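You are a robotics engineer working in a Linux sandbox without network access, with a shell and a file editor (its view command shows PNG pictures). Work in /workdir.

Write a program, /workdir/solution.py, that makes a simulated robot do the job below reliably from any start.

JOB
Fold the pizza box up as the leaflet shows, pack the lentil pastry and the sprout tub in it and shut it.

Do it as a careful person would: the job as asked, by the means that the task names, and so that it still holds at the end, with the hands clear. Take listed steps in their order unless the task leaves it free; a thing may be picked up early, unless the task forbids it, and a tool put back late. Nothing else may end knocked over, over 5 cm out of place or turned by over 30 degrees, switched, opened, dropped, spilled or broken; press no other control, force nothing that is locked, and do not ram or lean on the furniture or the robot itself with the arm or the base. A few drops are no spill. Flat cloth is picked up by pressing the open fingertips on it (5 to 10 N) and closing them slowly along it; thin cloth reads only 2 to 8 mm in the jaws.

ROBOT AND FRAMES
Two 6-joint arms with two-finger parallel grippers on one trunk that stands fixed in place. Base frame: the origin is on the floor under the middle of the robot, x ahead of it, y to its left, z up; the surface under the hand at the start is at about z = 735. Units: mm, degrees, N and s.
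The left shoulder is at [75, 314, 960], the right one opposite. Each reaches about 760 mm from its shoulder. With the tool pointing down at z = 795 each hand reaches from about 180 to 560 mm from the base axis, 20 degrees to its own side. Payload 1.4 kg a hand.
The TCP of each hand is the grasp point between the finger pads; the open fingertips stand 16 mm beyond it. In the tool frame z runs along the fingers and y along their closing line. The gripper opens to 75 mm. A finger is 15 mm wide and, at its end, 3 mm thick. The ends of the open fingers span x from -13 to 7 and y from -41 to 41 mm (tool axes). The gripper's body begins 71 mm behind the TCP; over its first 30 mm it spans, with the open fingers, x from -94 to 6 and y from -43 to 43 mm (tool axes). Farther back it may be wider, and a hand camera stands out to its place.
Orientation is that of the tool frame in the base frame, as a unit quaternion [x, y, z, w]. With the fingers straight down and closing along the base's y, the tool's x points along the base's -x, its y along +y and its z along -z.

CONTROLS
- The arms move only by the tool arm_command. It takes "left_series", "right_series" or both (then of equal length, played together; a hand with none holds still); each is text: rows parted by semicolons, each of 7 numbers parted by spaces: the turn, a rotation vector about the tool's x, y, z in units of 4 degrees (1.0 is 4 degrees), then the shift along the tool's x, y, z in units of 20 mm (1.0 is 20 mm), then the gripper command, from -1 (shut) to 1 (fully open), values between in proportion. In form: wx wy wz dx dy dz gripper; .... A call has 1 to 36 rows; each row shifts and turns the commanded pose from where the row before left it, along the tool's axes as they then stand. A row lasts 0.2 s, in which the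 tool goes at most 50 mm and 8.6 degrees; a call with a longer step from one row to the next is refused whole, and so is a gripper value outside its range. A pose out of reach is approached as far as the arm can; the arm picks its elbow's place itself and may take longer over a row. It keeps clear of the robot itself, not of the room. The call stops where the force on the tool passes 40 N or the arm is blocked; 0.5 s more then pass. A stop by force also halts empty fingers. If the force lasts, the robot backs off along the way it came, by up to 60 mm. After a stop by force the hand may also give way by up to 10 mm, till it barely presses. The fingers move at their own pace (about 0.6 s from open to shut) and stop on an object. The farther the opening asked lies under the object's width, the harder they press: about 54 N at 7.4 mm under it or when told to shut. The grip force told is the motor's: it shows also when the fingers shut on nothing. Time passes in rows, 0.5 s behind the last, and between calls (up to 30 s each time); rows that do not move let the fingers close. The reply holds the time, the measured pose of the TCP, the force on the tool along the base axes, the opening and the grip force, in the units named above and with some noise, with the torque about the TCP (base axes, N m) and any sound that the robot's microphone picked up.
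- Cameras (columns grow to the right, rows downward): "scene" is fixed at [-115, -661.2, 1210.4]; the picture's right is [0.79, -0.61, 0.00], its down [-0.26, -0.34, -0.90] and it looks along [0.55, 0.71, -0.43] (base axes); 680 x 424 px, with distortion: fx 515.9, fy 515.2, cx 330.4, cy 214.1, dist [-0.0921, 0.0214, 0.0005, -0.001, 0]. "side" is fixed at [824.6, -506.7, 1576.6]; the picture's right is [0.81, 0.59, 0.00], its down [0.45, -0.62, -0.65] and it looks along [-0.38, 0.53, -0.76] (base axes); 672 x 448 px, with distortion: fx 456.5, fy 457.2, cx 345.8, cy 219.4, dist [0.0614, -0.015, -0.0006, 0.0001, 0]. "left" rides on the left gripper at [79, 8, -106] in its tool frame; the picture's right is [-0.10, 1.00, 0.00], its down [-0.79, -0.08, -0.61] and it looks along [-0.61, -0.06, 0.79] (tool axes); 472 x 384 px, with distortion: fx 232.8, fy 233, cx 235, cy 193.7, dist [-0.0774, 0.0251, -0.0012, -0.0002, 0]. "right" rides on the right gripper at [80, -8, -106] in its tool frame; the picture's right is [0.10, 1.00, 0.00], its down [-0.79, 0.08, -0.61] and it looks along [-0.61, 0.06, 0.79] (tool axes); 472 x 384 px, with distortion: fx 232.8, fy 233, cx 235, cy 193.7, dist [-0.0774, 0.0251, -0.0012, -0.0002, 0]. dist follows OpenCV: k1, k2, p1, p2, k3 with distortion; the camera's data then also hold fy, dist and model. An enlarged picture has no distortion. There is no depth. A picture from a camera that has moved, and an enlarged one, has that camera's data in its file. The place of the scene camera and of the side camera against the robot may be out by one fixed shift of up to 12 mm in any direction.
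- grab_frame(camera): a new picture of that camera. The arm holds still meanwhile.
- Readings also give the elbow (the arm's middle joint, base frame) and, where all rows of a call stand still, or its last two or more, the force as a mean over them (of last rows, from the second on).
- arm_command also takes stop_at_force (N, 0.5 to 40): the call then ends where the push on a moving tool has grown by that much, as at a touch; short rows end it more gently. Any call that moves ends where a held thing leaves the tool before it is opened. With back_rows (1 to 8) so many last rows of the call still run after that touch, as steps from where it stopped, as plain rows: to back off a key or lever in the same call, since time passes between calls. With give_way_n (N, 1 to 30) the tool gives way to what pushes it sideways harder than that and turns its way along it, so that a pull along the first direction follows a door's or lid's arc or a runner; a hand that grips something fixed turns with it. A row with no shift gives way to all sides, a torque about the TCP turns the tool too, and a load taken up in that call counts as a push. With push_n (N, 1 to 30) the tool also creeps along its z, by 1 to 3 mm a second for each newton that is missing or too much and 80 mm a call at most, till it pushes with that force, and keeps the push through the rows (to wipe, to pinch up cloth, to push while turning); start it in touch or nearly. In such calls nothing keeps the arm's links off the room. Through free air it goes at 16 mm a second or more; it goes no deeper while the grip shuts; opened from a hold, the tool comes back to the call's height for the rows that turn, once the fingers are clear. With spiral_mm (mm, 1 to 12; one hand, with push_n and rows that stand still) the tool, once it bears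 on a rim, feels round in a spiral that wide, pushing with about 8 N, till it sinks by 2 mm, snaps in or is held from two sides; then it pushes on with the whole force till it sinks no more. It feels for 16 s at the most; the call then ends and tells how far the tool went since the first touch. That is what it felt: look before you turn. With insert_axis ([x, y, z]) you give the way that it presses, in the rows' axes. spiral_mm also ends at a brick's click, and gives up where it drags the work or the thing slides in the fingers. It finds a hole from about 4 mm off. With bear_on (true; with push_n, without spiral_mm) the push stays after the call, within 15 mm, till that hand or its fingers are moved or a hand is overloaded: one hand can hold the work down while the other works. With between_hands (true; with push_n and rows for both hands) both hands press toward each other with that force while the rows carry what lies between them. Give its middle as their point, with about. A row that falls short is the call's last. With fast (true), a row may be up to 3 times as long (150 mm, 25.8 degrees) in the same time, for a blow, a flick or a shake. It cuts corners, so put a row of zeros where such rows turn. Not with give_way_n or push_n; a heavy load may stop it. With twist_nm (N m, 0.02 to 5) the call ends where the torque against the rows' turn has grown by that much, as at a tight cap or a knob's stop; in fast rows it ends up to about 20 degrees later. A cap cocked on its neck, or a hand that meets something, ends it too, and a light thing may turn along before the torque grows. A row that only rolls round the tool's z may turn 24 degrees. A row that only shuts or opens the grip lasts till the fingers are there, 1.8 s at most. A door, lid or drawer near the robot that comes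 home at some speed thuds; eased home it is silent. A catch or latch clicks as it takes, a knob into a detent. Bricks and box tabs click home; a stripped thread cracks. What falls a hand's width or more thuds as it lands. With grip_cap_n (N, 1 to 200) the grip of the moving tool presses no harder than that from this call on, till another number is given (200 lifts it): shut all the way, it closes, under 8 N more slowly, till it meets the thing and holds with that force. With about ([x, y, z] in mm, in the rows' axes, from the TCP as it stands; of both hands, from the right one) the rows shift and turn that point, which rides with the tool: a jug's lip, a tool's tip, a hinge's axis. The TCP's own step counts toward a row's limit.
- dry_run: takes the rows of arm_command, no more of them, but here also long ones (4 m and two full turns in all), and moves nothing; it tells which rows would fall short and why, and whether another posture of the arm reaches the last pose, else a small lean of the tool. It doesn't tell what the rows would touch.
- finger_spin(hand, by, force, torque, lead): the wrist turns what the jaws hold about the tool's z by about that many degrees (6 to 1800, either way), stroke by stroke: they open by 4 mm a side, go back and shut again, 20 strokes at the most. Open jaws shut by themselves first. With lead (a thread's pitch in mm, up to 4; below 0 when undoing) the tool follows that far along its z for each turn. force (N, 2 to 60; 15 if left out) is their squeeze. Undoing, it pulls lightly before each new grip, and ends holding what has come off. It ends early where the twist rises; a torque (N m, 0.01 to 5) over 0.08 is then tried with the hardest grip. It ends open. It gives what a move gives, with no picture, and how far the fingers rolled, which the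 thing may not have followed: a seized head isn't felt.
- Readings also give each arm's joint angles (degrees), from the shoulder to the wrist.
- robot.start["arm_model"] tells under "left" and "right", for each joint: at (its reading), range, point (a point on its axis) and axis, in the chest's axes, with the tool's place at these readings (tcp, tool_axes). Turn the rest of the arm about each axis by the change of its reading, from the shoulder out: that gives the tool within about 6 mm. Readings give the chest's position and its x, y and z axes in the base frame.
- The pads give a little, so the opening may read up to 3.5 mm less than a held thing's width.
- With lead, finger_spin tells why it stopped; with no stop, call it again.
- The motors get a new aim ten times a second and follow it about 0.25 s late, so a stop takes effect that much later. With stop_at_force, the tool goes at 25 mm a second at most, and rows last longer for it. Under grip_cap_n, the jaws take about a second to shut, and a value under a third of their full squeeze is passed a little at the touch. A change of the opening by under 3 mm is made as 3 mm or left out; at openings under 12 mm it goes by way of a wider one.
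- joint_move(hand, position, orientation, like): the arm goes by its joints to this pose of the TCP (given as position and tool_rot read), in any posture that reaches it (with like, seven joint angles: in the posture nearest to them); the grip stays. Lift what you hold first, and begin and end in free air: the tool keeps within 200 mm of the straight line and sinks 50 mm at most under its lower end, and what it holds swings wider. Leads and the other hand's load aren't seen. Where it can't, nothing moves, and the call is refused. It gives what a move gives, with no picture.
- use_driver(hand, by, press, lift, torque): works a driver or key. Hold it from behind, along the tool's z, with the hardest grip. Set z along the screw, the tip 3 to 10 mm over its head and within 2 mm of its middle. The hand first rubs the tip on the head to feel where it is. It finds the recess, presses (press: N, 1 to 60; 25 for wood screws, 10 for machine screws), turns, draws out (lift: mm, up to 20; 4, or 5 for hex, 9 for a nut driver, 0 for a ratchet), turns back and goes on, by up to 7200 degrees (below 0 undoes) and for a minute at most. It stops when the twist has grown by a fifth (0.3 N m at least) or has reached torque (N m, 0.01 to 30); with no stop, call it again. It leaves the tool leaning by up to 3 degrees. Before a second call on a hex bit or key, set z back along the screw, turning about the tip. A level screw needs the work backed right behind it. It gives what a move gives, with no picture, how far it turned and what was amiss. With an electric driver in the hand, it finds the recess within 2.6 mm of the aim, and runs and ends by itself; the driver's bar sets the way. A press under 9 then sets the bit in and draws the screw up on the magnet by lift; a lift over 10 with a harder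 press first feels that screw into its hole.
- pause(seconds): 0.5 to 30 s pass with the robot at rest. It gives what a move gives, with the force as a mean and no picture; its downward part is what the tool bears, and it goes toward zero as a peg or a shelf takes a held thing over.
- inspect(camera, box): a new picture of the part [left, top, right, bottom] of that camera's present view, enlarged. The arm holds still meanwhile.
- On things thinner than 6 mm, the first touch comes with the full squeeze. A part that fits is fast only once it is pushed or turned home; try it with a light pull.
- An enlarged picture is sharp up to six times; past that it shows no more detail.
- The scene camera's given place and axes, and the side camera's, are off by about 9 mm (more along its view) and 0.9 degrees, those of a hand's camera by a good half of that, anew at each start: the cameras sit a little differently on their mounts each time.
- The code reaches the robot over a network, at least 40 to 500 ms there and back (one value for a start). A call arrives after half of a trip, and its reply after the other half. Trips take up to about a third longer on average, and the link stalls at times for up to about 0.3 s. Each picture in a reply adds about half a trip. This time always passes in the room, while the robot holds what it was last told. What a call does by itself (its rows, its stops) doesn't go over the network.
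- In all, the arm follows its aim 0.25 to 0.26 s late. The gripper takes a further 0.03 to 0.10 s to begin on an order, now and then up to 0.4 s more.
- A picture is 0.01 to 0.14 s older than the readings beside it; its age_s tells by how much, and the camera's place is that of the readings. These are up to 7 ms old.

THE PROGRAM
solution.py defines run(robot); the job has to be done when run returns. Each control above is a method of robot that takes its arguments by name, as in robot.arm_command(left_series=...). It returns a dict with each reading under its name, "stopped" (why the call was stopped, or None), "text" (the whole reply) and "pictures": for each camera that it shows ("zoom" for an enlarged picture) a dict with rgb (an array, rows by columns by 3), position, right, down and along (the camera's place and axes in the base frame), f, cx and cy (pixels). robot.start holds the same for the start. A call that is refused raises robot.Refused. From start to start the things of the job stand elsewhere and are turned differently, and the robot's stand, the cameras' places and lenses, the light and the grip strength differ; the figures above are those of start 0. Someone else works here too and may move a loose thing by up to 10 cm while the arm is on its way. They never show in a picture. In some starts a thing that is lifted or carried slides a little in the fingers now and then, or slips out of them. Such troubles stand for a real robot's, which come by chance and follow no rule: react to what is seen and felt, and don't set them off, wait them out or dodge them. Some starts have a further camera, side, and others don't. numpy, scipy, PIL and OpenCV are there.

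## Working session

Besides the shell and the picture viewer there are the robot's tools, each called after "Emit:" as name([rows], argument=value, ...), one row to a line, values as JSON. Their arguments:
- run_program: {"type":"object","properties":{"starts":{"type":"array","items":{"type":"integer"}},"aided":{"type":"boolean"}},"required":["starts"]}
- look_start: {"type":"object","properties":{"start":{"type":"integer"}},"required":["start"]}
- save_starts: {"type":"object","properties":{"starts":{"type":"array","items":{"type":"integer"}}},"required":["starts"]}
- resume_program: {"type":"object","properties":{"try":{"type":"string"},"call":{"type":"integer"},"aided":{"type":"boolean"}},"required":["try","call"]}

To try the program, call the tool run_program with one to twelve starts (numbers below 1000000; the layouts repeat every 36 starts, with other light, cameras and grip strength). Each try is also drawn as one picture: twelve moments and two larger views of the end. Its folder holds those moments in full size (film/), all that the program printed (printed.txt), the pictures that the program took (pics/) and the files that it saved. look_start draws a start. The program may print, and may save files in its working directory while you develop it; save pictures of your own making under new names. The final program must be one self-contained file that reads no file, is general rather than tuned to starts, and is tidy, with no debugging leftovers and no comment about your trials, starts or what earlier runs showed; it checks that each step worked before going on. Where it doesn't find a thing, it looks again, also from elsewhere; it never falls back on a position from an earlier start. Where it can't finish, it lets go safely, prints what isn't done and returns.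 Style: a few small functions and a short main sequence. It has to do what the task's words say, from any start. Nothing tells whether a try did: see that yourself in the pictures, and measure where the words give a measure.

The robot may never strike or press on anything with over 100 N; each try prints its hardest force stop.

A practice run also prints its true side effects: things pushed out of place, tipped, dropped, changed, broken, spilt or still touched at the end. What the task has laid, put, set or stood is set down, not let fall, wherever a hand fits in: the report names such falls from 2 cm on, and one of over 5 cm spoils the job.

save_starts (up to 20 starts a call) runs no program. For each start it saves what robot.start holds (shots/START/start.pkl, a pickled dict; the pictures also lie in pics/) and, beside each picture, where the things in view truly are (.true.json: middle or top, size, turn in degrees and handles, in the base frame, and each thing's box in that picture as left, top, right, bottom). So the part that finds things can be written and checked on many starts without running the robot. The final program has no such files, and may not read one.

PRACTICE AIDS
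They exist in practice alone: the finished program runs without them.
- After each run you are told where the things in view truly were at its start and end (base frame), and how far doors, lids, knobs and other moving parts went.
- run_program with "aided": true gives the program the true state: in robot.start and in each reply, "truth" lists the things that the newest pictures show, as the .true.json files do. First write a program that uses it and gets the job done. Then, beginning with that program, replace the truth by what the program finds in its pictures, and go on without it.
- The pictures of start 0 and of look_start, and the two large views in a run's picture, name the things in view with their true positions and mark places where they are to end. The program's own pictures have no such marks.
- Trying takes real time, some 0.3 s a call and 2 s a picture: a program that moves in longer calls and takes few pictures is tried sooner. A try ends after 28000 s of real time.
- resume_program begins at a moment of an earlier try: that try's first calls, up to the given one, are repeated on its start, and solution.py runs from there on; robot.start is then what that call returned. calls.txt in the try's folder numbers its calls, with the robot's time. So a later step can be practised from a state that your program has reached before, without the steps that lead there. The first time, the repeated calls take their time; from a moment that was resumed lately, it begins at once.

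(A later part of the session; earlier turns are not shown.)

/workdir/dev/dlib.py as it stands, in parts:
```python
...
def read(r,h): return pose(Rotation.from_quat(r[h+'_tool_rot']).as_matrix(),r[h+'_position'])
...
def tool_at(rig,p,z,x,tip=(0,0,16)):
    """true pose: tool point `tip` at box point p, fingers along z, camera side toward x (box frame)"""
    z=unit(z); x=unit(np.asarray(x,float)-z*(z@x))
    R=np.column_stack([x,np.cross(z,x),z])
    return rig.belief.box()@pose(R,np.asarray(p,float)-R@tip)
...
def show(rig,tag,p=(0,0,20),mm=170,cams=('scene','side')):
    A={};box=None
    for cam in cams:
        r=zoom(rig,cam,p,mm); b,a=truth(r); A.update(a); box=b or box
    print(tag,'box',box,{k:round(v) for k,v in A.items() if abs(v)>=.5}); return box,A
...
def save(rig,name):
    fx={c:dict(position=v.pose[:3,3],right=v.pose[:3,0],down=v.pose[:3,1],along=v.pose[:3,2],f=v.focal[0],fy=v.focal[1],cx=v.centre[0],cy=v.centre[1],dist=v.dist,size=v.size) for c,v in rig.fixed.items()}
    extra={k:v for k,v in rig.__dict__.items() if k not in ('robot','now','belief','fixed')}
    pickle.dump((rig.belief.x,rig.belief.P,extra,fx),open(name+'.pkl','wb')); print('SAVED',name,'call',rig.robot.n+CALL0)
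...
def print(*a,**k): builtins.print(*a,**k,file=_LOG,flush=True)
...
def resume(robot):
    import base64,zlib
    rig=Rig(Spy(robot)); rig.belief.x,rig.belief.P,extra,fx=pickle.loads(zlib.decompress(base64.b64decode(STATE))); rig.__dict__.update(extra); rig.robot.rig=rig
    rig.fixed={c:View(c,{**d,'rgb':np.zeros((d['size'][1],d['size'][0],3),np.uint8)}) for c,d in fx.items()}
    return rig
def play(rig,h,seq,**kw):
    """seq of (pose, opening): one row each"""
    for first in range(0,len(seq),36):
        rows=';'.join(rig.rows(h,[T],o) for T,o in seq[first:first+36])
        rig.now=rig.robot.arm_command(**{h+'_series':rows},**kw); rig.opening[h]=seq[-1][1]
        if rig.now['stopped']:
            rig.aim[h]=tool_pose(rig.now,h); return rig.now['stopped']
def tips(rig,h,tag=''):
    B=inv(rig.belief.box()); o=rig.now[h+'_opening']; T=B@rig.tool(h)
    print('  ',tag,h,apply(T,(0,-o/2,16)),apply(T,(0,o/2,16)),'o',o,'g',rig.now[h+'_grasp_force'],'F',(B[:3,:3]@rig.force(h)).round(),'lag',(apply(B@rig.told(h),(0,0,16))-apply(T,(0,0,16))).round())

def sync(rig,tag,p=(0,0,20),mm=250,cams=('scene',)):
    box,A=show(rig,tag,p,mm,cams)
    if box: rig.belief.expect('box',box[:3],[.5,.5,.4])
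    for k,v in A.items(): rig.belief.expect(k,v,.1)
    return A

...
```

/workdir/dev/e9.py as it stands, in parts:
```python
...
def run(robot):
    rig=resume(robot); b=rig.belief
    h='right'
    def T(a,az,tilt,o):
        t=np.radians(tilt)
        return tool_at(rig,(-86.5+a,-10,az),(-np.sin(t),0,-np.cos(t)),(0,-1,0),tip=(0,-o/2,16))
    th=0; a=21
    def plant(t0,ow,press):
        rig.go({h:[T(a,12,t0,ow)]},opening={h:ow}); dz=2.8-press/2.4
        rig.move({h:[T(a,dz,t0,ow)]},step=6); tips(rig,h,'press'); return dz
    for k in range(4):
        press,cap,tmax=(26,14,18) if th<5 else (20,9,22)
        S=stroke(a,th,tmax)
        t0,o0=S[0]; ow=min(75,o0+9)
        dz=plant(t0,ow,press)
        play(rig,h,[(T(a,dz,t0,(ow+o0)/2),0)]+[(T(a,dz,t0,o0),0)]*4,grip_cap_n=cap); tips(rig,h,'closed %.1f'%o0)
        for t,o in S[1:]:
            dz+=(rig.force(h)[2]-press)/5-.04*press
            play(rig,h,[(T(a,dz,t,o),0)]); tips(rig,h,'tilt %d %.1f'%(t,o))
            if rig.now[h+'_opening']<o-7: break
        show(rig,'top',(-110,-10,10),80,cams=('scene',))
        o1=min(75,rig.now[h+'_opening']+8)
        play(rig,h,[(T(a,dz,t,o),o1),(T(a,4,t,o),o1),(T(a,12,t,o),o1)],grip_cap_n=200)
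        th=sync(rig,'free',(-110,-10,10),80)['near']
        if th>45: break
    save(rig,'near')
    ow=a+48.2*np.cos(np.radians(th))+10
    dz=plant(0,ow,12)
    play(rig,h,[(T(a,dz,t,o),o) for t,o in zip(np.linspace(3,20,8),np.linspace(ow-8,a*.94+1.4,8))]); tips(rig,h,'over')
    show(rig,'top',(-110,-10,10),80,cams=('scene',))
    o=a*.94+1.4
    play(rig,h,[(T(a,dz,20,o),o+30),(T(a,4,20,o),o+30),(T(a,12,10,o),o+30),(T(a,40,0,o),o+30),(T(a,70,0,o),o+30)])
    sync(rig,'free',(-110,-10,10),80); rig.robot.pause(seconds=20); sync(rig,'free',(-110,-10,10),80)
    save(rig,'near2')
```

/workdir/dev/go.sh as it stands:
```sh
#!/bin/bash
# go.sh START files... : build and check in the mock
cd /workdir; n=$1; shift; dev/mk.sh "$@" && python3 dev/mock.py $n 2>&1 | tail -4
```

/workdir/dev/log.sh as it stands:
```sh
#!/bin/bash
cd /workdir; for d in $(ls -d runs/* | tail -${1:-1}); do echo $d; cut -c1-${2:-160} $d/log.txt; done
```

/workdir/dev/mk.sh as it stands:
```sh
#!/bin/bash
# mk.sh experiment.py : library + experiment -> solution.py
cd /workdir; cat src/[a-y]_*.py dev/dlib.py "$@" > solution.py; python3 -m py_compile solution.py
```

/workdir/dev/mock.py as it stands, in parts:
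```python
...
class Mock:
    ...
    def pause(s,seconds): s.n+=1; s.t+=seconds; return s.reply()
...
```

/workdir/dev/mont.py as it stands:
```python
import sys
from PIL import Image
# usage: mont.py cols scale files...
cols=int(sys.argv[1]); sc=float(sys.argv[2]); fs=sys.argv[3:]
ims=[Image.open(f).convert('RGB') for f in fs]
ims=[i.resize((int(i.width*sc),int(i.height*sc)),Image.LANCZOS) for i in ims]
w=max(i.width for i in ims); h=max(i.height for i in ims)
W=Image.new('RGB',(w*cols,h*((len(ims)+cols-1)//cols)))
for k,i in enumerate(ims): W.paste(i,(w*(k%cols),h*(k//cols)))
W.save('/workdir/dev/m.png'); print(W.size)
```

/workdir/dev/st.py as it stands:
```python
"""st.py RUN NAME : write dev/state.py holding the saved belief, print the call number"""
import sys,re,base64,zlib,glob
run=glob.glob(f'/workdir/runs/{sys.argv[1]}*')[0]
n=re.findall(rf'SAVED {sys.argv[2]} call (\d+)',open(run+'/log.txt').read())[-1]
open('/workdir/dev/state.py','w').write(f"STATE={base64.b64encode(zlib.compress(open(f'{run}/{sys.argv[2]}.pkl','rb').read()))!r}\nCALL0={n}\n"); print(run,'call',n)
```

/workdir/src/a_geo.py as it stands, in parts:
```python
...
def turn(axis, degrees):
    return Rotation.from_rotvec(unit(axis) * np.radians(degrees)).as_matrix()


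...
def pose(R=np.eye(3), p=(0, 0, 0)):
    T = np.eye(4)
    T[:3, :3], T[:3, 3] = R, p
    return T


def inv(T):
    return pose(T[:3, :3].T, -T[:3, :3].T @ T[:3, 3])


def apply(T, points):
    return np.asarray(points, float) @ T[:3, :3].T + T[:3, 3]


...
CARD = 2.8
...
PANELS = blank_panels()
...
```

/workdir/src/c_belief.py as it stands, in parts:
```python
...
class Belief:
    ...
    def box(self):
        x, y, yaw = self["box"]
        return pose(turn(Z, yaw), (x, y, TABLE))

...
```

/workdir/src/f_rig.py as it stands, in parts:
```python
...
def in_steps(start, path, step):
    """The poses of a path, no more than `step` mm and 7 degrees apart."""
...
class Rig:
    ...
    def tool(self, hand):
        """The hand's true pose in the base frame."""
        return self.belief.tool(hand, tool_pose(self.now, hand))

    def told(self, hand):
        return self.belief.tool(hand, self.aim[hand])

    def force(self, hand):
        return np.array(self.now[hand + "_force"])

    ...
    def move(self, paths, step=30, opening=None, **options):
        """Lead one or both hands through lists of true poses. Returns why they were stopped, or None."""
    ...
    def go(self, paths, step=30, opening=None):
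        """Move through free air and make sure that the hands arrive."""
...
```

Emit:
resume_program(try="018_start32", call=69, aided=true)

```text
start 32: the program ran to its end; ended at 226 s after 49 calls; force stops 0; side effects: pie box is still touched; picture: runs/025_start32/film.png
truly, at the start (base frame, mm): pizza box middle [417.0, -25.0, 736.0], turned 175.0 degrees; lentil pastry middle [325.0, 228.0, 749.0], turned -87.0 degrees; pizza box inside top [417.0, -26.0, 738.0], turned 175.0 degrees; sprout tub middle [452.0, 219.0, 752.0], turned -93.0 degrees; pizza box right back ear middle [297.0, -129.0, 736.0], turned to 0.0 degrees (shut 90.0, open 0.0); pizza box right side middle [307.0, -14.0, 736.0], turned to 0.0 degrees (shut 90.0, open 0.0); pizza box back wall middle [407.0, -140.0, 736.0], turned to -0.0 degrees (shut 90.0, open 0.0); pizza box right lid wing middle [296.0, -244.0, 736.0], turned to 0.0 degrees (shut 90.0, open 0.0); pizza box right front ear middle [318.0, 102.0, 736.0], turned to -0.0 degrees (shut 90.0, open 0.0); pizza box inner wall middle [433.0, 145.0, 736.0], turned to 0.0 degrees (shut 90.0, open 0.0); pizza box lid middle [396.0, -250.0, 736.0], turned to 0.0 degrees (shut 90.0, open 0.0); pizza box front wall middle [428.0, 91.0, 736.0], turned to -0.0 degrees (shut 90.0, open 0.0); pizza box wall top middle [431.0, 118.0, 736.0], turned to -0.0 degrees (shut 90.0, open 0.0); pizza box left back ear middle [517.0, -150.0, 736.0], turned to 0.0 degrees (shut 90.0, open 0.0); pizza box left side middle [528.0, -35.0, 736.0], turned to 0.0 degrees (shut 90.0, open 0.0); pizza box left lid wing middle [496.0, -263.0, 736.0], turned to 0.0 degrees (shut 90.0, open 0.0)
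truly, at the end (base frame, mm): pizza box middle [447.0, -49.0, 736.0], turned -169.0 degrees; lentil pastry middle [325.0, 228.0, 749.0], turned -87.0 degrees; pizza box inside top [447.0, -51.0, 738.0], turned -169.0 degrees; sprout tub middle [452.0, 219.0, 752.0], turned -93.0 degrees; pizza box left front ear middle [533.0, 88.0, 738.0], turned to 1.2 degrees (shut 90.0, open 0.0); pizza box front wall middle [425.0, 65.0, 737.0], turned to 0.9 degrees (shut 90.0, open 0.0); pizza box right side middle [339.0, -70.0, 741.0], turned to 10.2 degrees (shut 90.0, open 0.0); pizza box wall top middle [420.0, 92.0, 737.0], turned to -0.0 degrees (shut 90.0, open 0.0); pizza box right back ear middle [361.0, -183.0, 741.0], turned to 0.1 degrees (shut 90.0, open 0.0); pizza box left side middle [556.0, -28.0, 737.0], turned to 1.2 degrees (shut 90.0, open 0.0); pizza box inner wall middle [414.0, 118.0, 738.0], turned to -0.0 degrees (shut 90.0, open 0.0); pizza box back wall middle [469.0, -163.0, 737.0], turned to 0.5 degrees (shut 90.0, open 0.0); pizza box right front ear middle [316.0, 45.0, 741.0], turned to -0.0 degrees (shut 90.0, open 0.0); pizza box right lid wing middle [392.0, -293.0, 737.0], turned to 0.1 degrees (shut 90.0, open 0.0); pizza box left back ear middle [578.0, -141.0, 737.0], turned to 0.1 degrees (shut 90.0, open 0.0); pizza box lid middle [491.0, -271.0, 737.0], turned to -0.6 degrees (shut 90.0, open 0.0)
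truly, parts that move: pizza box right back ear turns from 90 (shut) to 0 (open) degrees: 0 at the start, 0 to 0.1 on the way, 0.1 at the end; pizza box right side turns from 90 (shut) to 0 (open) degrees: 0 at the start, 0 to 25.8 on the way, 10.2 at the end; pizza box back wall turns from 90 (shut) to 0 (open) degrees: -0 at the start, -1.8 to 0.6 on the way, 0.5 at the end; pizza box right lid wing turns from 90 (shut) to 0 (open) degrees: 0 at the start, 0 to 0.1 on the way, 0.1 at the end; pizza box right front ear turns from 90 (shut) to 0 (open) degrees: -0 at the start, -0 to 0.1 on the way, -0 at the end; pizza box inner wall turns from 90 (shut) to 0 (open) degrees: 0 at the start, 0 to 0 on the way, -0 at the end; pizza box lid turns from 90 (shut) to 0 (open) degrees: 0 at the start, -0.8 to 0 on the way, -0.6 at the end; pizza box front wall turns from 90 (shut) to 0 (open) degrees: -0 at the start, -0 to 1.8 on the way, 0.9 at the end
```

```bash
cd /workdir; dev/log.sh; ls runs/025_start32/pics/*.png | head -5; python3 dev/mont.py 3 0.6 $(ls runs/025_start32/pics/*.png | sed -n '2p;3p;4p')
```

```text
runs/025_start32
start box [415.0, -26.0, -5.0, 736.0, 0] {'near': 10}
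   dry every row is in reach
   hold left [54.5 63.7  1.1] [54.5 63.7  1.1] o 0.0 g 41.5 F [-3.  3. 17.] lag [ 1.  1. -9.]
   in right [-69.3 -53.4  51.2] [-127.   -53.7    3.5] o 74.9 g 0.0 F [ 0.  2. -1.] lag [1. 4. 5.]
in box [415.0, -26.0, -5.0, 736.0, 0] {'near': 10}
   push 60 right [-57.3 -59.9  68.2] [-116.8  -62.    22.8] o 74.9 g 0.1 F [-3. -2. -4.] lag [ 9. 11. 12.]
top box [419.0, -30.0, -3.0, 741.0, 2] {'far front ear': 2, 'near': 22, 'front': 2, 'far': 1, 'back': -2, 'lid': -1}
   back right [-66.2 -56.5  53.8] [-124.3  -57.6    6.5] o 74.9 g 0.0 F [-1.  0.  2.] lag [1. 7. 6.]
free box [423.0, -33.0, -1.0, 736.0, 0] {'near': 12, 'far front ear': 1, 'front': 1, 'far': 1}
later box [423.0, -33.0, -1.0, 736.0, 0] {'near': 12, 'far front ear': 1, 'front': 1, 'far': 1}
   push 90 right [-43.8 -69.3  72.3] [-104.5  -72.8   28.5] o 74.9 g 0.3 F [-5. -4. -2.] lag [14. 21. 13.]
top box [436.0, -42.0, 6.0, 741.0, 2] {'far front ear': 1, 'near': 26, 'front': 2, 'far': 2, 'back': -2, 'lid': -1}
   back right [-62.3 -53.5  64.4] [-119.8  -54.    16.5] o 74.9 g 0.0 F [-0.  1.  1.] lag [-1.  4.  2.]
free box [447.0, -48.0, 11.0, 736.0, 0] {'near': 10, 'far front ear': 1, 'front': 1, 'far': 1, 'back': 1, 'lid': -1}
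later box [447.0, -48.0, 11.0, 736.0, 0] {'near': 10, 'far front ear': 1, 'front': 1, 'far': 1, 'back': 1, 'lid': -1}
   push 110 right [-18.1 -53.8  82.1] [-75.4 -54.1  33.8] o 74.9 g 0.0 F [-1. -1.  1.] lag [0. 4. 4.]
top box [447.0, -48.0, 11.0, 736.0, 0] {'far front ear': 1, 'front': 1, 'far': 1, 'near': 10, 'back': 1, 'lid': -1}
   back right [-54.6 -53.7  74.4] [-112.2  -54.1   26.6] o 74.9 g 0.0 F [1. 1. 2.] lag [-0.  4.  3.]
free box [447.0, -48.0, 11.0, 736.0, 0] {'far front ear': 1, 'front': 1, 'near': 10, 'far': 1, 'back': 1, 'lid': -1}
later box [447.0, -48.0, 11.0, 736.0, 0] {'far front ear': 1, 'front': 1, 'near': 10, 'far': 1, 'back': 1, 'lid': -1}
   push 110 right [-18.1 -54.4  82.3] [-75.5 -54.3  34.1] o 74.9 g 0.0 F [-2. -1.  2.] lag [0. 4. 4.]
top box [447.0, -49.0, 11.0, 736.0, 0] {'far front ear': 1, 'front': 1, 'far': 1, 'near': 10, 'back': 1, 'lid': -1}
   back right [-53.1 -53.5  72.8] [-110.7  -54.    25. ] o 74.9 g 0.1 F [-0. -0.  2.] lag [-2.  4.  4.]
free box [447.0, -49.0, 11.0, 736.0, 0] {'far front ear': 1, 'front': 1, 'near': 10, 'far': 1, 'back': 1, 'lid': -1}
later box [447.0, -49.0, 11.0, 736.0, 0] {'far front ear': 1, 'front': 1, 'near': 10, 'far': 1, 'back': 1, 'lid': -1}
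   push 125 right [ -9.2 -53.7  79.2] [-66.8 -53.8  31.3] o 74.9 g 0.0 F [-2. -0.  1.] lag [0. 4. 3.]
top box [447.0, -49.0, 11.0, 736.0, 0] {'far front ear': 1, 'front': 1, 'far': 1, 'near': 10, 'back': 0, 'lid': -1}
   back right [-46.5 -52.7  79.3] [-104.2  -53.3   31.6] o 74.9 g 0.2 F [ 2.  0. -1.] lag [-0.  3.  4.]
free box [447.0, -49.0, 11.0, 736.0, 0] {'far front ear': 1, 'front': 1, 'near': 10, 'far': 1, 'back': 0, 'lid': -1}
later box [447.0, -49.0, 11.0, 736.0, 0] {'far front ear': 1, 'front': 1, 'near': 10, 'far': 1, 'back': 0, 'lid': -1}
   push 125 right [-10.1 -54.   78.5] [-67.6 -54.   30.4] o 74.9 g 0.0 F [-2. -0.  1.] lag [1. 4. 3.]
top box [447.0, -49.0, 11.0, 736.0, 0] {'far front ear': 1, 'front': 1, 'far': 1, 'near': 10, 'back': 0, 'lid': -1}
   back right [-46.3 -53.5  79.7] [-104.1  -54.    32.1] o 74.9 g 0.1 F [ 2.  1. -1.] lag [-0.  4.  3.]
free box [447.0, -49.0, 11.0, 736.0, 0] {'far front ear': 1, 'front': 1, 'near': 10, 'far': 1, 'back': 0, 'lid': -1}
later box [447.0, -49.0, 11.0, 736.0, 0] {'far front ear': 1, 'front': 1, 'near': 10, 'far': 1, 'back': 0, 'lid': -1}
SAVED up call 118
runs/025_start32/pics/086_zoom.png
runs/025_start32/pics/087_zoom.png
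runs/025_start32/pics/098_zoom.png
runs/025_start32/pics/099_zoom.png
runs/025_start32/pics/101_zoom.png
(1224, 268)
```

View /workdir/dev/m.png

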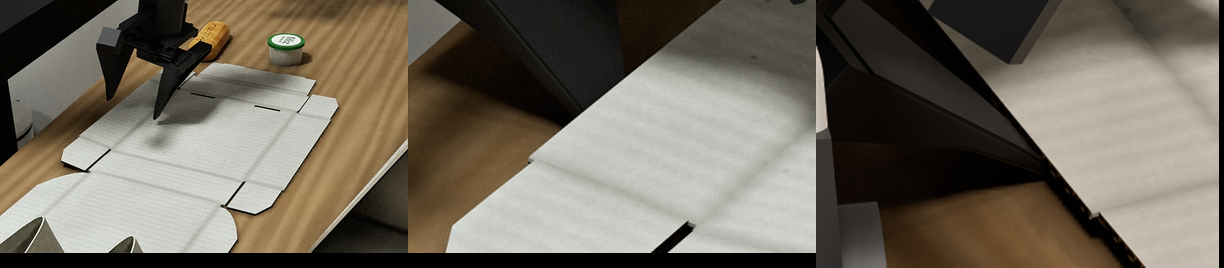

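```bash
cd /workdir; python3 - <<'E'
s=open('dev/e9.py').read()
s=s.replace("th=0; a=21","th=sync(rig,'start')['near']; a=21")
s=s.replace("dz=2.8-press/2.4\n        rig.move({h:[T(a,dz,t0,ow)]},step=6); tips(rig,h,'press'); return dz","""dz=2.8-press/2.2
        rig.move({h:[T(a,dz,t0,ow)]},step=6); dz+=(rig.force(h)[2]-press)/2.2; tips(rig,h,'press'); return dz""")
s=s.replace("else (20,9,22)","else (27,9,22)").replace("-.04*press","-.05*press")
s=s.replace("        show(rig,'top',(-110,-10,10),80,cams=('scene',))\n        o1=min(75,rig.now[h+'_opening']+8)","        show(rig,'top',(-110,-10,10),80,cams=('scene',))\n        if k==1: rig.now=rig.robot.pause(seconds=6); show(rig,'held',(-110,-10,10),80,cams=('scene',))\n        o1=min(75,rig.now[h+'_opening']+12)")
s=s.replace("if th>45: break","if th>45 or rig.now[h+'_opening']<30: break").replace("ow=a+48.2*np.cos(np.radians(th))+10","if th<40: return\n    ow=min(75,a+48.2*np.cos(np.radians(th))+10)")
open('dev/e9.py','w').write(s)
E
dev/go.sh 32 dev/state.py dev/e9.py
```

```text
mock ok 8 calls 6 s
```

Emit:
resume_program(try="018_start32", call=69, aided=true)

```text
start 32: the program ran to its end; ended at 133 s after 45 calls; force stops 0; side effects: none; picture: runs/026_start32/film.png
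truly, at the start (base frame, mm): pizza box middle [417.0, -25.0, 736.0], turned 175.0 degrees; lentil pastry middle [325.0, 228.0, 749.0], turned -87.0 degrees; pizza box inside top [417.0, -26.0, 738.0], turned 175.0 degrees; sprout tub middle [452.0, 219.0, 752.0], turned -93.0 degrees; pizza box right back ear middle [297.0, -129.0, 736.0], turned to 0.0 degrees (shut 90.0, open 0.0); pizza box right side middle [307.0, -14.0, 736.0], turned to 0.0 degrees (shut 90.0, open 0.0); pizza box back wall middle [407.0, -140.0, 736.0], turned to -0.0 degrees (shut 90.0, open 0.0); pizza box right lid wing middle [296.0, -244.0, 736.0], turned to 0.0 degrees (shut 90.0, open 0.0); pizza box right front ear middle [318.0, 102.0, 736.0], turned to -0.0 degrees (shut 90.0, open 0.0); pizza box inner wall middle [433.0, 145.0, 736.0], turned to 0.0 degrees (shut 90.0, open 0.0); pizza box lid middle [396.0, -250.0, 736.0], turned to 0.0 degrees (shut 90.0, open 0.0); pizza box front wall middle [428.0, 91.0, 736.0], turned to -0.0 degrees (shut 90.0, open 0.0); pizza box wall top middle [431.0, 118.0, 736.0], turned to -0.0 degrees (shut 90.0, open 0.0); pizza box left back ear middle [517.0, -150.0, 736.0], turned to 0.0 degrees (shut 90.0, open 0.0); pizza box left side middle [528.0, -35.0, 736.0], turned to 0.0 degrees (shut 90.0, open 0.0); pizza box left lid wing middle [496.0, -263.0, 736.0], turned to 0.0 degrees (shut 90.0, open 0.0)
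truly, at the end (base frame, mm): pizza box middle [417.0, -28.0, 736.0], turned 175.0 degrees; lentil pastry middle [325.0, 228.0, 749.0], turned -87.0 degrees; pizza box inside top [417.0, -29.0, 738.0], turned 175.0 degrees; sprout tub middle [452.0, 219.0, 752.0], turned -93.0 degrees; pizza box right side middle [308.0, -18.0, 744.0], turned to 18.0 degrees (shut 90.0, open 0.0); pizza box right back ear middle [298.0, -133.0, 744.0], turned to 0.1 degrees (shut 90.0, open 0.0); pizza box right front ear middle [318.0, 99.0, 744.0], turned to -0.0 degrees (shut 90.0, open 0.0); pizza box back wall middle [406.0, -143.0, 737.0], turned to 0.1 degrees (shut 90.0, open 0.0); pizza box front wall middle [427.0, 88.0, 737.0], turned to 0.3 degrees (shut 90.0, open 0.0); pizza box wall top middle [429.0, 115.0, 737.0], turned to -0.0 degrees (shut 90.0, open 0.0); pizza box inner wall middle [432.0, 142.0, 737.0], turned to -0.0 degrees (shut 90.0, open 0.0); pizza box left side middle [527.0, -38.0, 737.0], turned to 0.1 degrees (shut 90.0, open 0.0); pizza box right lid wing middle [296.0, -247.0, 737.0], turned to 0.1 degrees (shut 90.0, open 0.0); pizza box left back ear middle [517.0, -152.0, 737.0], turned to 0.1 degrees (shut 90.0, open 0.0); pizza box lid middle [397.0, -253.0, 737.0], turned to -0.1 degrees (shut 90.0, open 0.0); pizza box left front ear middle [537.0, 79.0, 737.0], turned to 0.4 degrees (shut 90.0, open 0.0)
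truly, parts that move: pizza box right back ear turns from 90 (shut) to 0 (open) degrees: 0 at the start, 0 to 0.1 on the way, 0.1 at the end; pizza box right side turns from 90 (shut) to 0 (open) degrees: 0 at the start, 0 to 43.1 on the way, 18 at the end; pizza box back wall turns from 90 (shut) to 0 (open) degrees: -0 at the start, -0 to 0.2 on the way, 0.1 at the end; pizza box right lid wing turns from 90 (shut) to 0 (open) degrees: 0 at the start, 0 to 0.1 on the way, 0.1 at the end; pizza box right front ear turns from 90 (shut) to 0 (open) degrees: -0 at the start, -0 to -0 on the way, -0 at the end; pizza box inner wall turns from 90 (shut) to 0 (open) degrees: 0 at the start, 0 to 0 on the way, -0 at the end; pizza box lid turns from 90 (shut) to 0 (open) degrees: 0 at the start, -0.2 to 0 on the way, -0.1 at the end; pizza box front wall turns from 90 (shut) to 0 (open) degrees: -0 at the start, -0 to 0.3 on the way, 0.3 at the end
```

```bash
cd /workdir; dev/log.sh
```

```text
runs/026_start32
start box [415.0, -26.0, -5.0, 736.0, 0] {'near': 10}
   press right [-64.5 -11.1   0.7] [-139.   -10.6   -0.4] o 74.5 g 0.0 F [-5.  1. 20.] lag [ -1.   1. -10.]
   closed 68.5 right [-65.  -12.1   0. ] [-131.6  -11.8   -1.3] o 66.6 g 8.7 F [-6.  3. 26.] lag [ -1.   2. -12.]
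   tilt 3 68.0 right [-65.7 -12.3  -0.1] [-131.8  -12.     2.5] o 66.2 g 7.5 F [-5.  3. 24.] lag [ -1.   2. -13.]
   tilt 7 67.5 right [-67.5 -13.9  -1.1] [-132.2  -13.5    6.7] o 65.2 g 11.7 F [-2.  4. 28.] lag [  1.   4. -15.]
   tilt 11 66.7 right [-68.1 -14.3  -1.9] [-131.3  -13.9   10. ] o 64.4 g 8.2 F [-3.  2. 28.] lag [  1.   4. -15.]
   tilt 14 65.9 right [-68.3 -14.4  -2.2] [-130.3  -13.8   14. ] o 64.1 g 4.6 F [-3.  3. 29.] lag [  2.   4. -16.]
   tilt 18 65.0 right [-68.3 -14.2  -1.4] [-128.   -13.5   18.7] o 63.0 g 5.7 F [-1.  2. 27.] lag [  2.   4. -18.]
   tilt 22 64.0 right [-69.1 -14.5  -2.4] [-126.2  -13.8   21.5] o 61.9 g 9.0 F [ 1.  3. 28.] lag [  3.   4. -18.]
top box [415.0, -26.0, -5.0, 736.0, 0] {'near': 43}
free box [415.0, -26.0, -5.0, 736.0, 0] {'near': 17}
   press right [-65.9 -10.9   1. ] [-139.3  -10.6    0.6] o 73.4 g 0.1 F [-5.  3. 18.] lag [ -0.   1. -10.]
   closed 67.1 right [-68.7 -11.7   0.2] [-129.9  -11.3   -0.9] o 61.2 g 15.7 F [-4.  5. 24.] lag [  0.   1. -13.]
   tilt 3 66.4 right [-70.  -12.7  -0.2] [-129.7  -12.4    3.1] o 59.8 g 20.2 F [-6.  3. 28.] lag [  1.   3. -15.]
   tilt 7 65.6 right [-73.4 -13.1  -0.1] [-129.4  -12.4    7.1] o 56.5 g 12.8 F [-5.  4. 26.] lag [  3.   3. -16.]
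top box [415.0, -26.0, -5.0, 736.0, 0] {'near': 29}
held box [415.0, -26.0, -5.0, 736.0, 0] {'near': 29}
free box [416.0, -27.0, -5.0, 736.0, 0] {'near': 18}
   press right [-65.1 -11.7   1.1] [-139.6  -11.4    0.9] o 74.5 g 0.0 F [-5. -1. 18.] lag [ -1.   2. -10.]
   closed 66.8 right [-67.2 -12.5   0.4] [-130.2  -12.3   -0.6] o 63.0 g 18.0 F [-4.  3. 25.] lag [ -0.   2. -14.]
   tilt 3 66.1 right [-69.3 -13.4  -0.3] [-130.   -13.     3.3] o 60.8 g 14.5 F [-4.  4. 25.] lag [  1.   3. -15.]
   tilt 7 65.3 right [-71.1 -13.6  -0.3] [-129.3  -13.3    7.5] o 58.7 g 10.9 F [-4.  3. 26.] lag [  2.   3. -17.]
   tilt 11 64.4 right [-71.7 -14.2  -0.4] [-128.6  -13.8   10.9] o 58.0 g 7.0 F [-3.  2. 26.] lag [  3.   4. -18.]
   tilt 14 63.3 right [-73.8 -14.7  -0.2] [-126.9  -14.1   14.4] o 55.1 g 10.1 F [ 0.  4. 27.] lag [  4.   4. -19.]
top box [416.0, -27.0, -5.0, 736.0, 0] {'near': 41}
free box [416.0, -27.0, -5.0, 736.0, 0] {'near': 18}
   press right [-64.8 -10.7   0.8] [-139.3  -10.2    0.4] o 74.5 g 0.1 F [-4. -0. 18.] lag [ -1.   0. -10.]
   closed 66.9 right [-66.9 -11.2   0.3] [-129.5  -11.    -0.5] o 62.6 g 11.0 F [-4.  4. 24.] lag [ -1.   1. -13.]
   tilt 3 66.2 right [-67.3 -11.8   0.1] [-129.1  -11.5    3.3] o 61.9 g 7.8 F [-4.  4. 25.] lag [ -0.   2. -15.]
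   tilt 7 65.4 right [-69.9 -13.2  -0.6] [-129.2  -12.7    7.1] o 59.8 g 11.9 F [-2.  5. 25.] lag [  2.   3. -16.]
   tilt 11 64.5 right [-70.5 -13.7  -0.5] [-128.5  -13.1   10.7] o 59.0 g 8.8 F [-3.  2. 27.] lag [  2.   3. -18.]
   tilt 14 63.5 right [-72.4 -13.4  -0.3] [-126.6  -12.6   14.5] o 56.2 g 11.4 F [-1.  4. 27.] lag [  3.   3. -19.]
top box [417.0, -27.0, -5.0, 736.0, 0] {'near': 40}
free box [417.0, -28.0, -5.0, 736.0, 0] {'near': 18}
SAVED near call 114
```

```bash
cd /workdir; cat > dev/pinch.py <<'E'
def crease_frame(rig,name,along):
    _,point,way,_=PANELS[name]
    return rig.belief.box()@pose(np.column_stack([way,np.cross(Z,way),Z]),np.array([*point,CARD])+np.abs(np.cross(Z,way))*along)
def planted(K,side,lean,a,depth,tilt,o,shift=0):
    """finger A a mm inside the crease; camera toward side*e2, fingers lean away from the camera"""
    R=turn(Y,-tilt)@turn(X,-side*lean)@np.column_stack([side*Y,side*X,-Z])
    return K@pose(R,np.array([-a,shift,depth])-R@(0,-side*o/2,16))
def a_tip(rig,h,K,side):
    return apply(inv(K)@rig.tool(h),(0,-side*rig.now[h+'_opening']/2,16))
def noslip(a,th0,L=48.2):
    def E(th): return np.array([a+L*np.cos(np.radians(th)),L*np.sin(np.radians(th))-2.8])
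    s=E(th0)[1]+ (2.0 if th0<3 else 0)
    out=[]
    for th in np.arange(th0,130,.5):
        e=E(th); o=np.sqrt(e@e-s*s); out.append((np.degrees(np.arctan2(e[1],e[0])-np.arctan2(s,o)),o))
    return np.array(out)
def stroke(rig,h,name,along,side,lean,tmax,cap,press=26,finish=None,a=21,L=48.2,step=4):
    K=crease_frame(rig,name,along); p=apply(inv(rig.belief.box())@K,(10,0,10))
    def T(*x): return planted(K,side,lean,*x)
    S=noslip(a,rig.belief[name][0],L); t,o0=S[0]; ow=min(75,o0+7)
    rig.go({h:[T(a,40,t,ow),T(a,9,t,ow)]},opening={h:ow}); dz=-press/2.2
    rig.move({h:[T(a,dz,t,ow)]},step=6); dz+=(rig.force(h)[2]-press)/2.2
    play(rig,h,[(T(a,dz,t,ow-2),0)]+[(T(a,dz,t,o0),0)]*4,grip_cap_n=7.5)
    def note(tag):
        print('  ',tag,'A',a_tip(rig,h,K,side),'o',rig.now[h+'_opening'],'g',rig.now[h+'_grasp_force'],'F',(K[:3,:3].T@rig.force(h)).round(),'dz %.0f'%dz,rig.now['stopped'] or '')
    note('closed %.1f'%o0)
    play(rig,h,[(T(a,dz,t,rig.now[h+'_opening']),0)],grip_cap_n=cap)
    for t1 in np.linspace(t,tmax,int(np.ceil(tmax/step))+1)[1:]:
        dz+=(rig.force(h)[2]-press)/4-.04*press
        o=rig.now[h+'_opening']+np.interp(t1,*S.T)-np.interp(t,*S.T); t=t1
        play(rig,h,[(T(a,dz,t,o),0)]); note('tilt %d %.1f'%(t,np.interp(t,*S.T)))
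        if rig.now[h+'_opening']<o-9 or rig.now['stopped']: break
    show(rig,'top',p,90,cams=('scene',))
    if finish:
        for k in range(6):
            o=rig.now[h+'_opening']; dz+=(rig.force(h)[2]-15)/4
            play(rig,h,[(T(a,dz,t,max(o-6,3)),0)],grip_cap_n=finish); note('finish'); show(rig,'   ',p,90,cams=('scene',))
            if rig.now[h+'_opening']<20 and rig.now[h+'_opening']>o-1: break
    o=rig.now[h+'_opening']; o1=min(75,o+(45 if finish else 14))
    play(rig,h,[(T(a,dz,t,o),min(o1,o+8)),(T(a,dz/2,t,o1),o1),(T(a,3,t,o1),o1),(T(a,10,t,o1),o1)])
    rig.move({h:[T(a,65 if finish else 15,t,o1)]})
    return sync(rig,'free',p,90)[name]
E
cat > dev/e12.py <<'E'
def run(robot):
    rig=resume(robot); b=rig.belief
    sync(rig,'start')
    stroke(rig,'right','near',-10,1,20,40,9,finish=15,step=5)
    save(rig,'near')
    rig.go({'right':[tool_at(rig,(0,-10,100),(0,0,-1),(0,-1,0))]},opening={'right':75})
    stroke(rig,'right','far',-30,-1,20,18,14)
    save(rig,'far1')
    stroke(rig,'right','far',-30,-1,20,45,9,finish=15,step=5)
    save(rig,'far')
E
python3 dev/st.py 026 near; dev/go.sh 32 dev/state.py dev/pinch.py dev/e12.py
```

```text
/workdir/runs/026_start32 call 114
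  File "/workdir/dev/mock.py", line 23, in arm_command
    r=np.array(R[i]); assert abs(r[6])<=1 and np.linalg.norm(r[:3])*4<=8.6 and np.linalg.norm(r[3:6])*20<=50,r
                             ^^^^^^^^^^^^^^^^^^^^^^^^^^^^^^^^^^^^^^^^^^^^^^^^^^^^^^^^^^^^^^^^^^^^^^^^^^^^^^^
AssertionError: [ 0.   0.   0.  -0.6  2.6 -1.5  0.2]
```

```bash
cd /workdir; python3 - <<'E'
s=open('dev/dlib.py').read()
s=s.replace('''    for first in range(0,len(seq),36):
        rows=''','''    prev=[rig.told(h)]+[T for T,o in seq]
    seq=[(U,o) for P,(T,o) in zip(prev,seq) for U in in_steps(P,[T],40)]
    for first in range(0,len(seq),36):
        rows=''')
open('dev/dlib.py','w').write(s)
E
dev/go.sh 32 dev/state.py dev/pinch.py dev/e12.py
```

```text
mock ok 52 calls 50 s
```

Emit:
resume_program(try="026_start32", call=114, aided=true)

```text
start 32: the program ran to its end; ended at 193 s after 67 calls; force stops 0; side effects: none; picture: runs/027_start32/film.png
truly, at the start (base frame, mm): pizza box middle [417.0, -25.0, 736.0], turned 175.0 degrees; lentil pastry middle [325.0, 228.0, 749.0], turned -87.0 degrees; pizza box inside top [417.0, -26.0, 738.0], turned 175.0 degrees; sprout tub middle [452.0, 219.0, 752.0], turned -93.0 degrees; pizza box right back ear middle [297.0, -129.0, 736.0], turned to 0.0 degrees (shut 90.0, open 0.0); pizza box right side middle [307.0, -14.0, 736.0], turned to 0.0 degrees (shut 90.0, open 0.0); pizza box back wall middle [407.0, -140.0, 736.0], turned to -0.0 degrees (shut 90.0, open 0.0); pizza box right lid wing middle [296.0, -244.0, 736.0], turned to 0.0 degrees (shut 90.0, open 0.0); pizza box right front ear middle [318.0, 102.0, 736.0], turned to -0.0 degrees (shut 90.0, open 0.0); pizza box inner wall middle [433.0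, 145.0, 736.0], turned to 0.0 degrees (shut 90.0, open 0.0); pizza box lid middle [396.0, -250.0, 736.0], turned to 0.0 degrees (shut 90.0, open 0.0); pizza box front wall middle [428.0, 91.0, 736.0], turned to -0.0 degrees (shut 90.0, open 0.0); pizza box wall top middle [431.0, 118.0, 736.0], turned to -0.0 degrees (shut 90.0, open 0.0); pizza box left back ear middle [517.0, -150.0, 736.0], turned to 0.0 degrees (shut 90.0, open 0.0); pizza box left side middle [528.0, -35.0, 736.0], turned to 0.0 degrees (shut 90.0, open 0.0); pizza box left lid wing middle [496.0, -263.0, 736.0], turned to 0.0 degrees (shut 90.0, open 0.0)
truly, at the end (base frame, mm): pizza box middle [438.0, -26.0, 736.0], turned 174.0 degrees; lentil pastry middle [325.0, 228.0, 749.0], turned -87.0 degrees; pizza box inside top [438.0, -28.0, 738.0], turned 174.0 degrees; sprout tub middle [452.0, 219.0, 752.0], turned -93.0 degrees; pizza box left side middle [548.0, -37.0, 740.0], turned to 9.2 degrees (shut 90.0, open 0.0); pizza box left back ear middle [535.0, -152.0, 740.0], turned to 0.1 degrees (shut 90.0, open 0.0); pizza box back wall middle [426.0, -141.0, 737.0], turned to 0.0 degrees (shut 90.0, open 0.0); pizza box left front ear middle [560.0, 79.0, 740.0], turned to 0.3 degrees (shut 90.0, open 0.0); pizza box front wall middle [450.0, 89.0, 737.0], turned to 0.2 degrees (shut 90.0, open 0.0); pizza box right side middle [332.0, -15.0, 750.0], turned to 34.5 degrees (shut 90.0, open 0.0); pizza box right back ear middle [320.0, -129.0, 750.0], turned to 0.1 degrees (shut 90.0, open 0.0); pizza box left lid wing middle [514.0, -265.0, 737.0], turned to 0.1 degrees (shut 90.0, open 0.0); pizza box wall top middle [453.0, 117.0, 737.0], turned to -0.0 degrees (shut 90.0, open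 0.0); pizza box lid middle [414.0, -251.0, 737.0], turned to -0.0 degrees (shut 90.0, open 0.0); pizza box leaflet middle [738.0, -46.0, 868.0], turned -104.0 degrees; pizza box inner wall middle [456.0, 143.0, 737.0], turned to -0.0 degrees (shut 90.0, open 0.0)
truly, parts that move: pizza box right back ear turns from 90 (shut) to 0 (open) degrees: 0 at the start, 0 to 0.1 on the way, 0.1 at the end; pizza box right side turns from 90 (shut) to 0 (open) degrees: 0 at the start, 0 to 64.1 on the way, 34.5 at the end; pizza box back wall turns from 90 (shut) to 0 (open) degrees: -0 at the start, -0 to 0.3 on the way, 0 at the end; pizza box right lid wing turns from 90 (shut) to 0 (open) degrees: 0 at the start, 0 to 0.1 on the way, 0.1 at the end; pizza box right front ear turns from 90 (shut) to 0 (open) degrees: -0 at the start, -0 to -0 on the way, -0 at the end; pizza box inner wall turns from 90 (shut) to 0 (open) degrees: 0 at the start, 0 to 0 on the way, -0 at the end; pizza box lid turns from 90 (shut) to 0 (open) degrees: 0 at the start, -0.3 to 0 on the way, -0 at the end; pizza box front wall turns from 90 (shut) to 0 (open) degrees: -0 at the start, -0 to 0.4 on the way, 0.2 at the end
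```

```bash
cd /workdir; dev/log.sh
```

```text
runs/027_start32
start box [417.0, -28.0, -5.0, 736.0, 0] {'near': 18}
   closed 66.8 A [-20.8   0.9  -1.3] o 64.1 g 15.4 F [ 4.  2. 26.] dz -11 
   tilt 5 65.9 A [-19.    0.9  -1.1] o 61.2 g 7.3 F [ 6.  4. 26.] dz -11 
   tilt 10 64.7 A [-18.8   0.9  -1.1] o 60.1 g 9.0 F [ 3.  2. 28.] dz -12 
   tilt 15 63.3 A [-17.8  -0.1  -0.9] o 58.7 g 7.8 F [ 0.  3. 27.] dz -13 
   tilt 20 61.7 A [-17.5  -0.6  -0.1] o 57.2 g 6.9 F [-0.  2. 23.] dz -13 
   tilt 25 59.9 A [-12.3  -0.8   0.2] o 50.8 g 5.3 F [-1.  3. 20.] dz -15 
   tilt 30 58.0 A [-5.8 -0.5  1. ] o 42.8 g 6.5 F [-4.  0. 18.] dz -18 
   tilt 35 55.9 A [-6.3 -0.7  1.1] o 42.8 g 6.3 F [ 0.  3. 20.] dz -21 
   tilt 40 53.7 A [-7.  -0.4  1. ] o 43.2 g 6.2 F [-1.  3. 19.] dz -23 
top box [423.0, -29.0, -6.0, 736.0, 0] {'near': 64}
   finish A [-7.1 -0.3  1.5] o 42.5 g 13.1 F [-0.  1. 17.] dz -22 
    box [422.0, -29.0, -6.0, 736.0, 0] {'near': 64}
   finish A [-7.2 -0.4  1.7] o 42.5 g 13.5 F [ 0.  2. 18.] dz -22 
    box [422.0, -29.0, -6.0, 736.0, 0] {'near': 64}
   finish A [-7.2 -0.4  1.7] o 42.5 g 13.9 F [ 1.  2. 17.] dz -21 
    box [422.0, -29.0, -6.0, 736.0, 0] {'near': 64}
   finish A [-7.1 -0.3  1.8] o 42.5 g 13.1 F [-5. -1. 16.] dz -20 
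    box [422.0, -29.0, -6.0, 736.0, 0] {'near': 64}
   finish A [-7.  -0.4  1.7] o 42.5 g 13.2 F [-4. -1. 17.] dz -20 
    box [422.0, -29.0, -6.0, 736.0, 0] {'near': 64}
   finish A [-6.8 -0.5  2.1] o 42.5 g 13.8 F [-5. -1. 16.] dz -20 
    box [422.0, -29.0, -6.0, 736.0, 0] {'near': 64}
free box [423.0, -29.0, -6.0, 736.0, 0] {'near': 35}
SAVED near call 143
   closed 69.2 A [-19.8   2.3  -1.2] o 69.5 g 10.3 F [ 3. -1. 20.] dz -17 
   tilt 2 69.0 A [-20.2   2.2  -1.8] o 69.5 g 8.8 F [ 3. -3. 24.] dz -20 
   tilt 6 68.6 A [-20.7   2.1  -2.9] o 69.1 g 15.2 F [ 1. -6. 28.] dz -22 
   tilt 10 68.0 A [-20.5   1.8  -3.2] o 68.8 g 12.9 F [-1. -5. 30.] dz -22 
   tilt 14 67.4 A [-16.8   2.2  -3.9] o 51.1 g 0.0 F [-6. -4. 31.] dz -22 
top box [428.0, -28.0, -6.0, 736.0, 0] {'far': 1, 'near': 35}
free box [429.0, -28.0, -6.0, 736.0, 0] {'far': 1, 'near': 35}
SAVED far1 call 159
   closed 69.2 A [-22.1   1.7  -1.6] o 70.6 g 6.3 F [ 3. -1. 22.] dz -16 
   tilt 3 68.8 A [-19.8   2.   -2.2] o 67.7 g 14.4 F [ 1. -3. 25.] dz -19 
   tilt 8 68.2 A [-18.8   2.   -2.7] o 65.9 g 13.1 F [-1. -4. 29.] dz -20 
   tilt 13 67.3 A [-19.4   1.7  -3.6] o 65.2 g 9.1 F [-2. -5. 31.] dz -20 
   tilt 19 66.2 A [-13.1   2.1  -3.1] o 53.6 g 0.0 F [-9. -5. 30.] dz -20 
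top box [432.0, -28.0, -6.0, 736.0, 0] {'far': 9, 'near': 35}
   finish A [-8.9  4.8 -1.4] o 37.8 g 0.1 F [-5. -3. 25.] dz -17 
    box [437.0, -27.0, -6.0, 736.0, 0] {'far': 9, 'near': 35}
   finish A [-4.5  5.8 -0.3] o 21.6 g 0.1 F [-6. -5. 16.] dz -14 
    box [441.0, -27.0, -6.0, 736.0, 0] {'far': 9, 'near': 34}
   finish A [0.2 6.4 0.9] o 0.0 g 0.1 F [-0. -1.  9.] dz -14 
    box [445.0, -27.0, -6.0, 736.0, 0] {'far': 9, 'near': 34}
   finish A [-0.4  6.8  0.2] o 0.0 g 0.1 F [ 2. -1.  9.] dz -15 
    box [445.0, -27.0, -6.0, 736.0, 0] {'far': 9, 'near': 34}
free box [438.0, -26.0, -6.0, 736.0, 0] {'far': 9, 'near': 34}
SAVED far call 181
```

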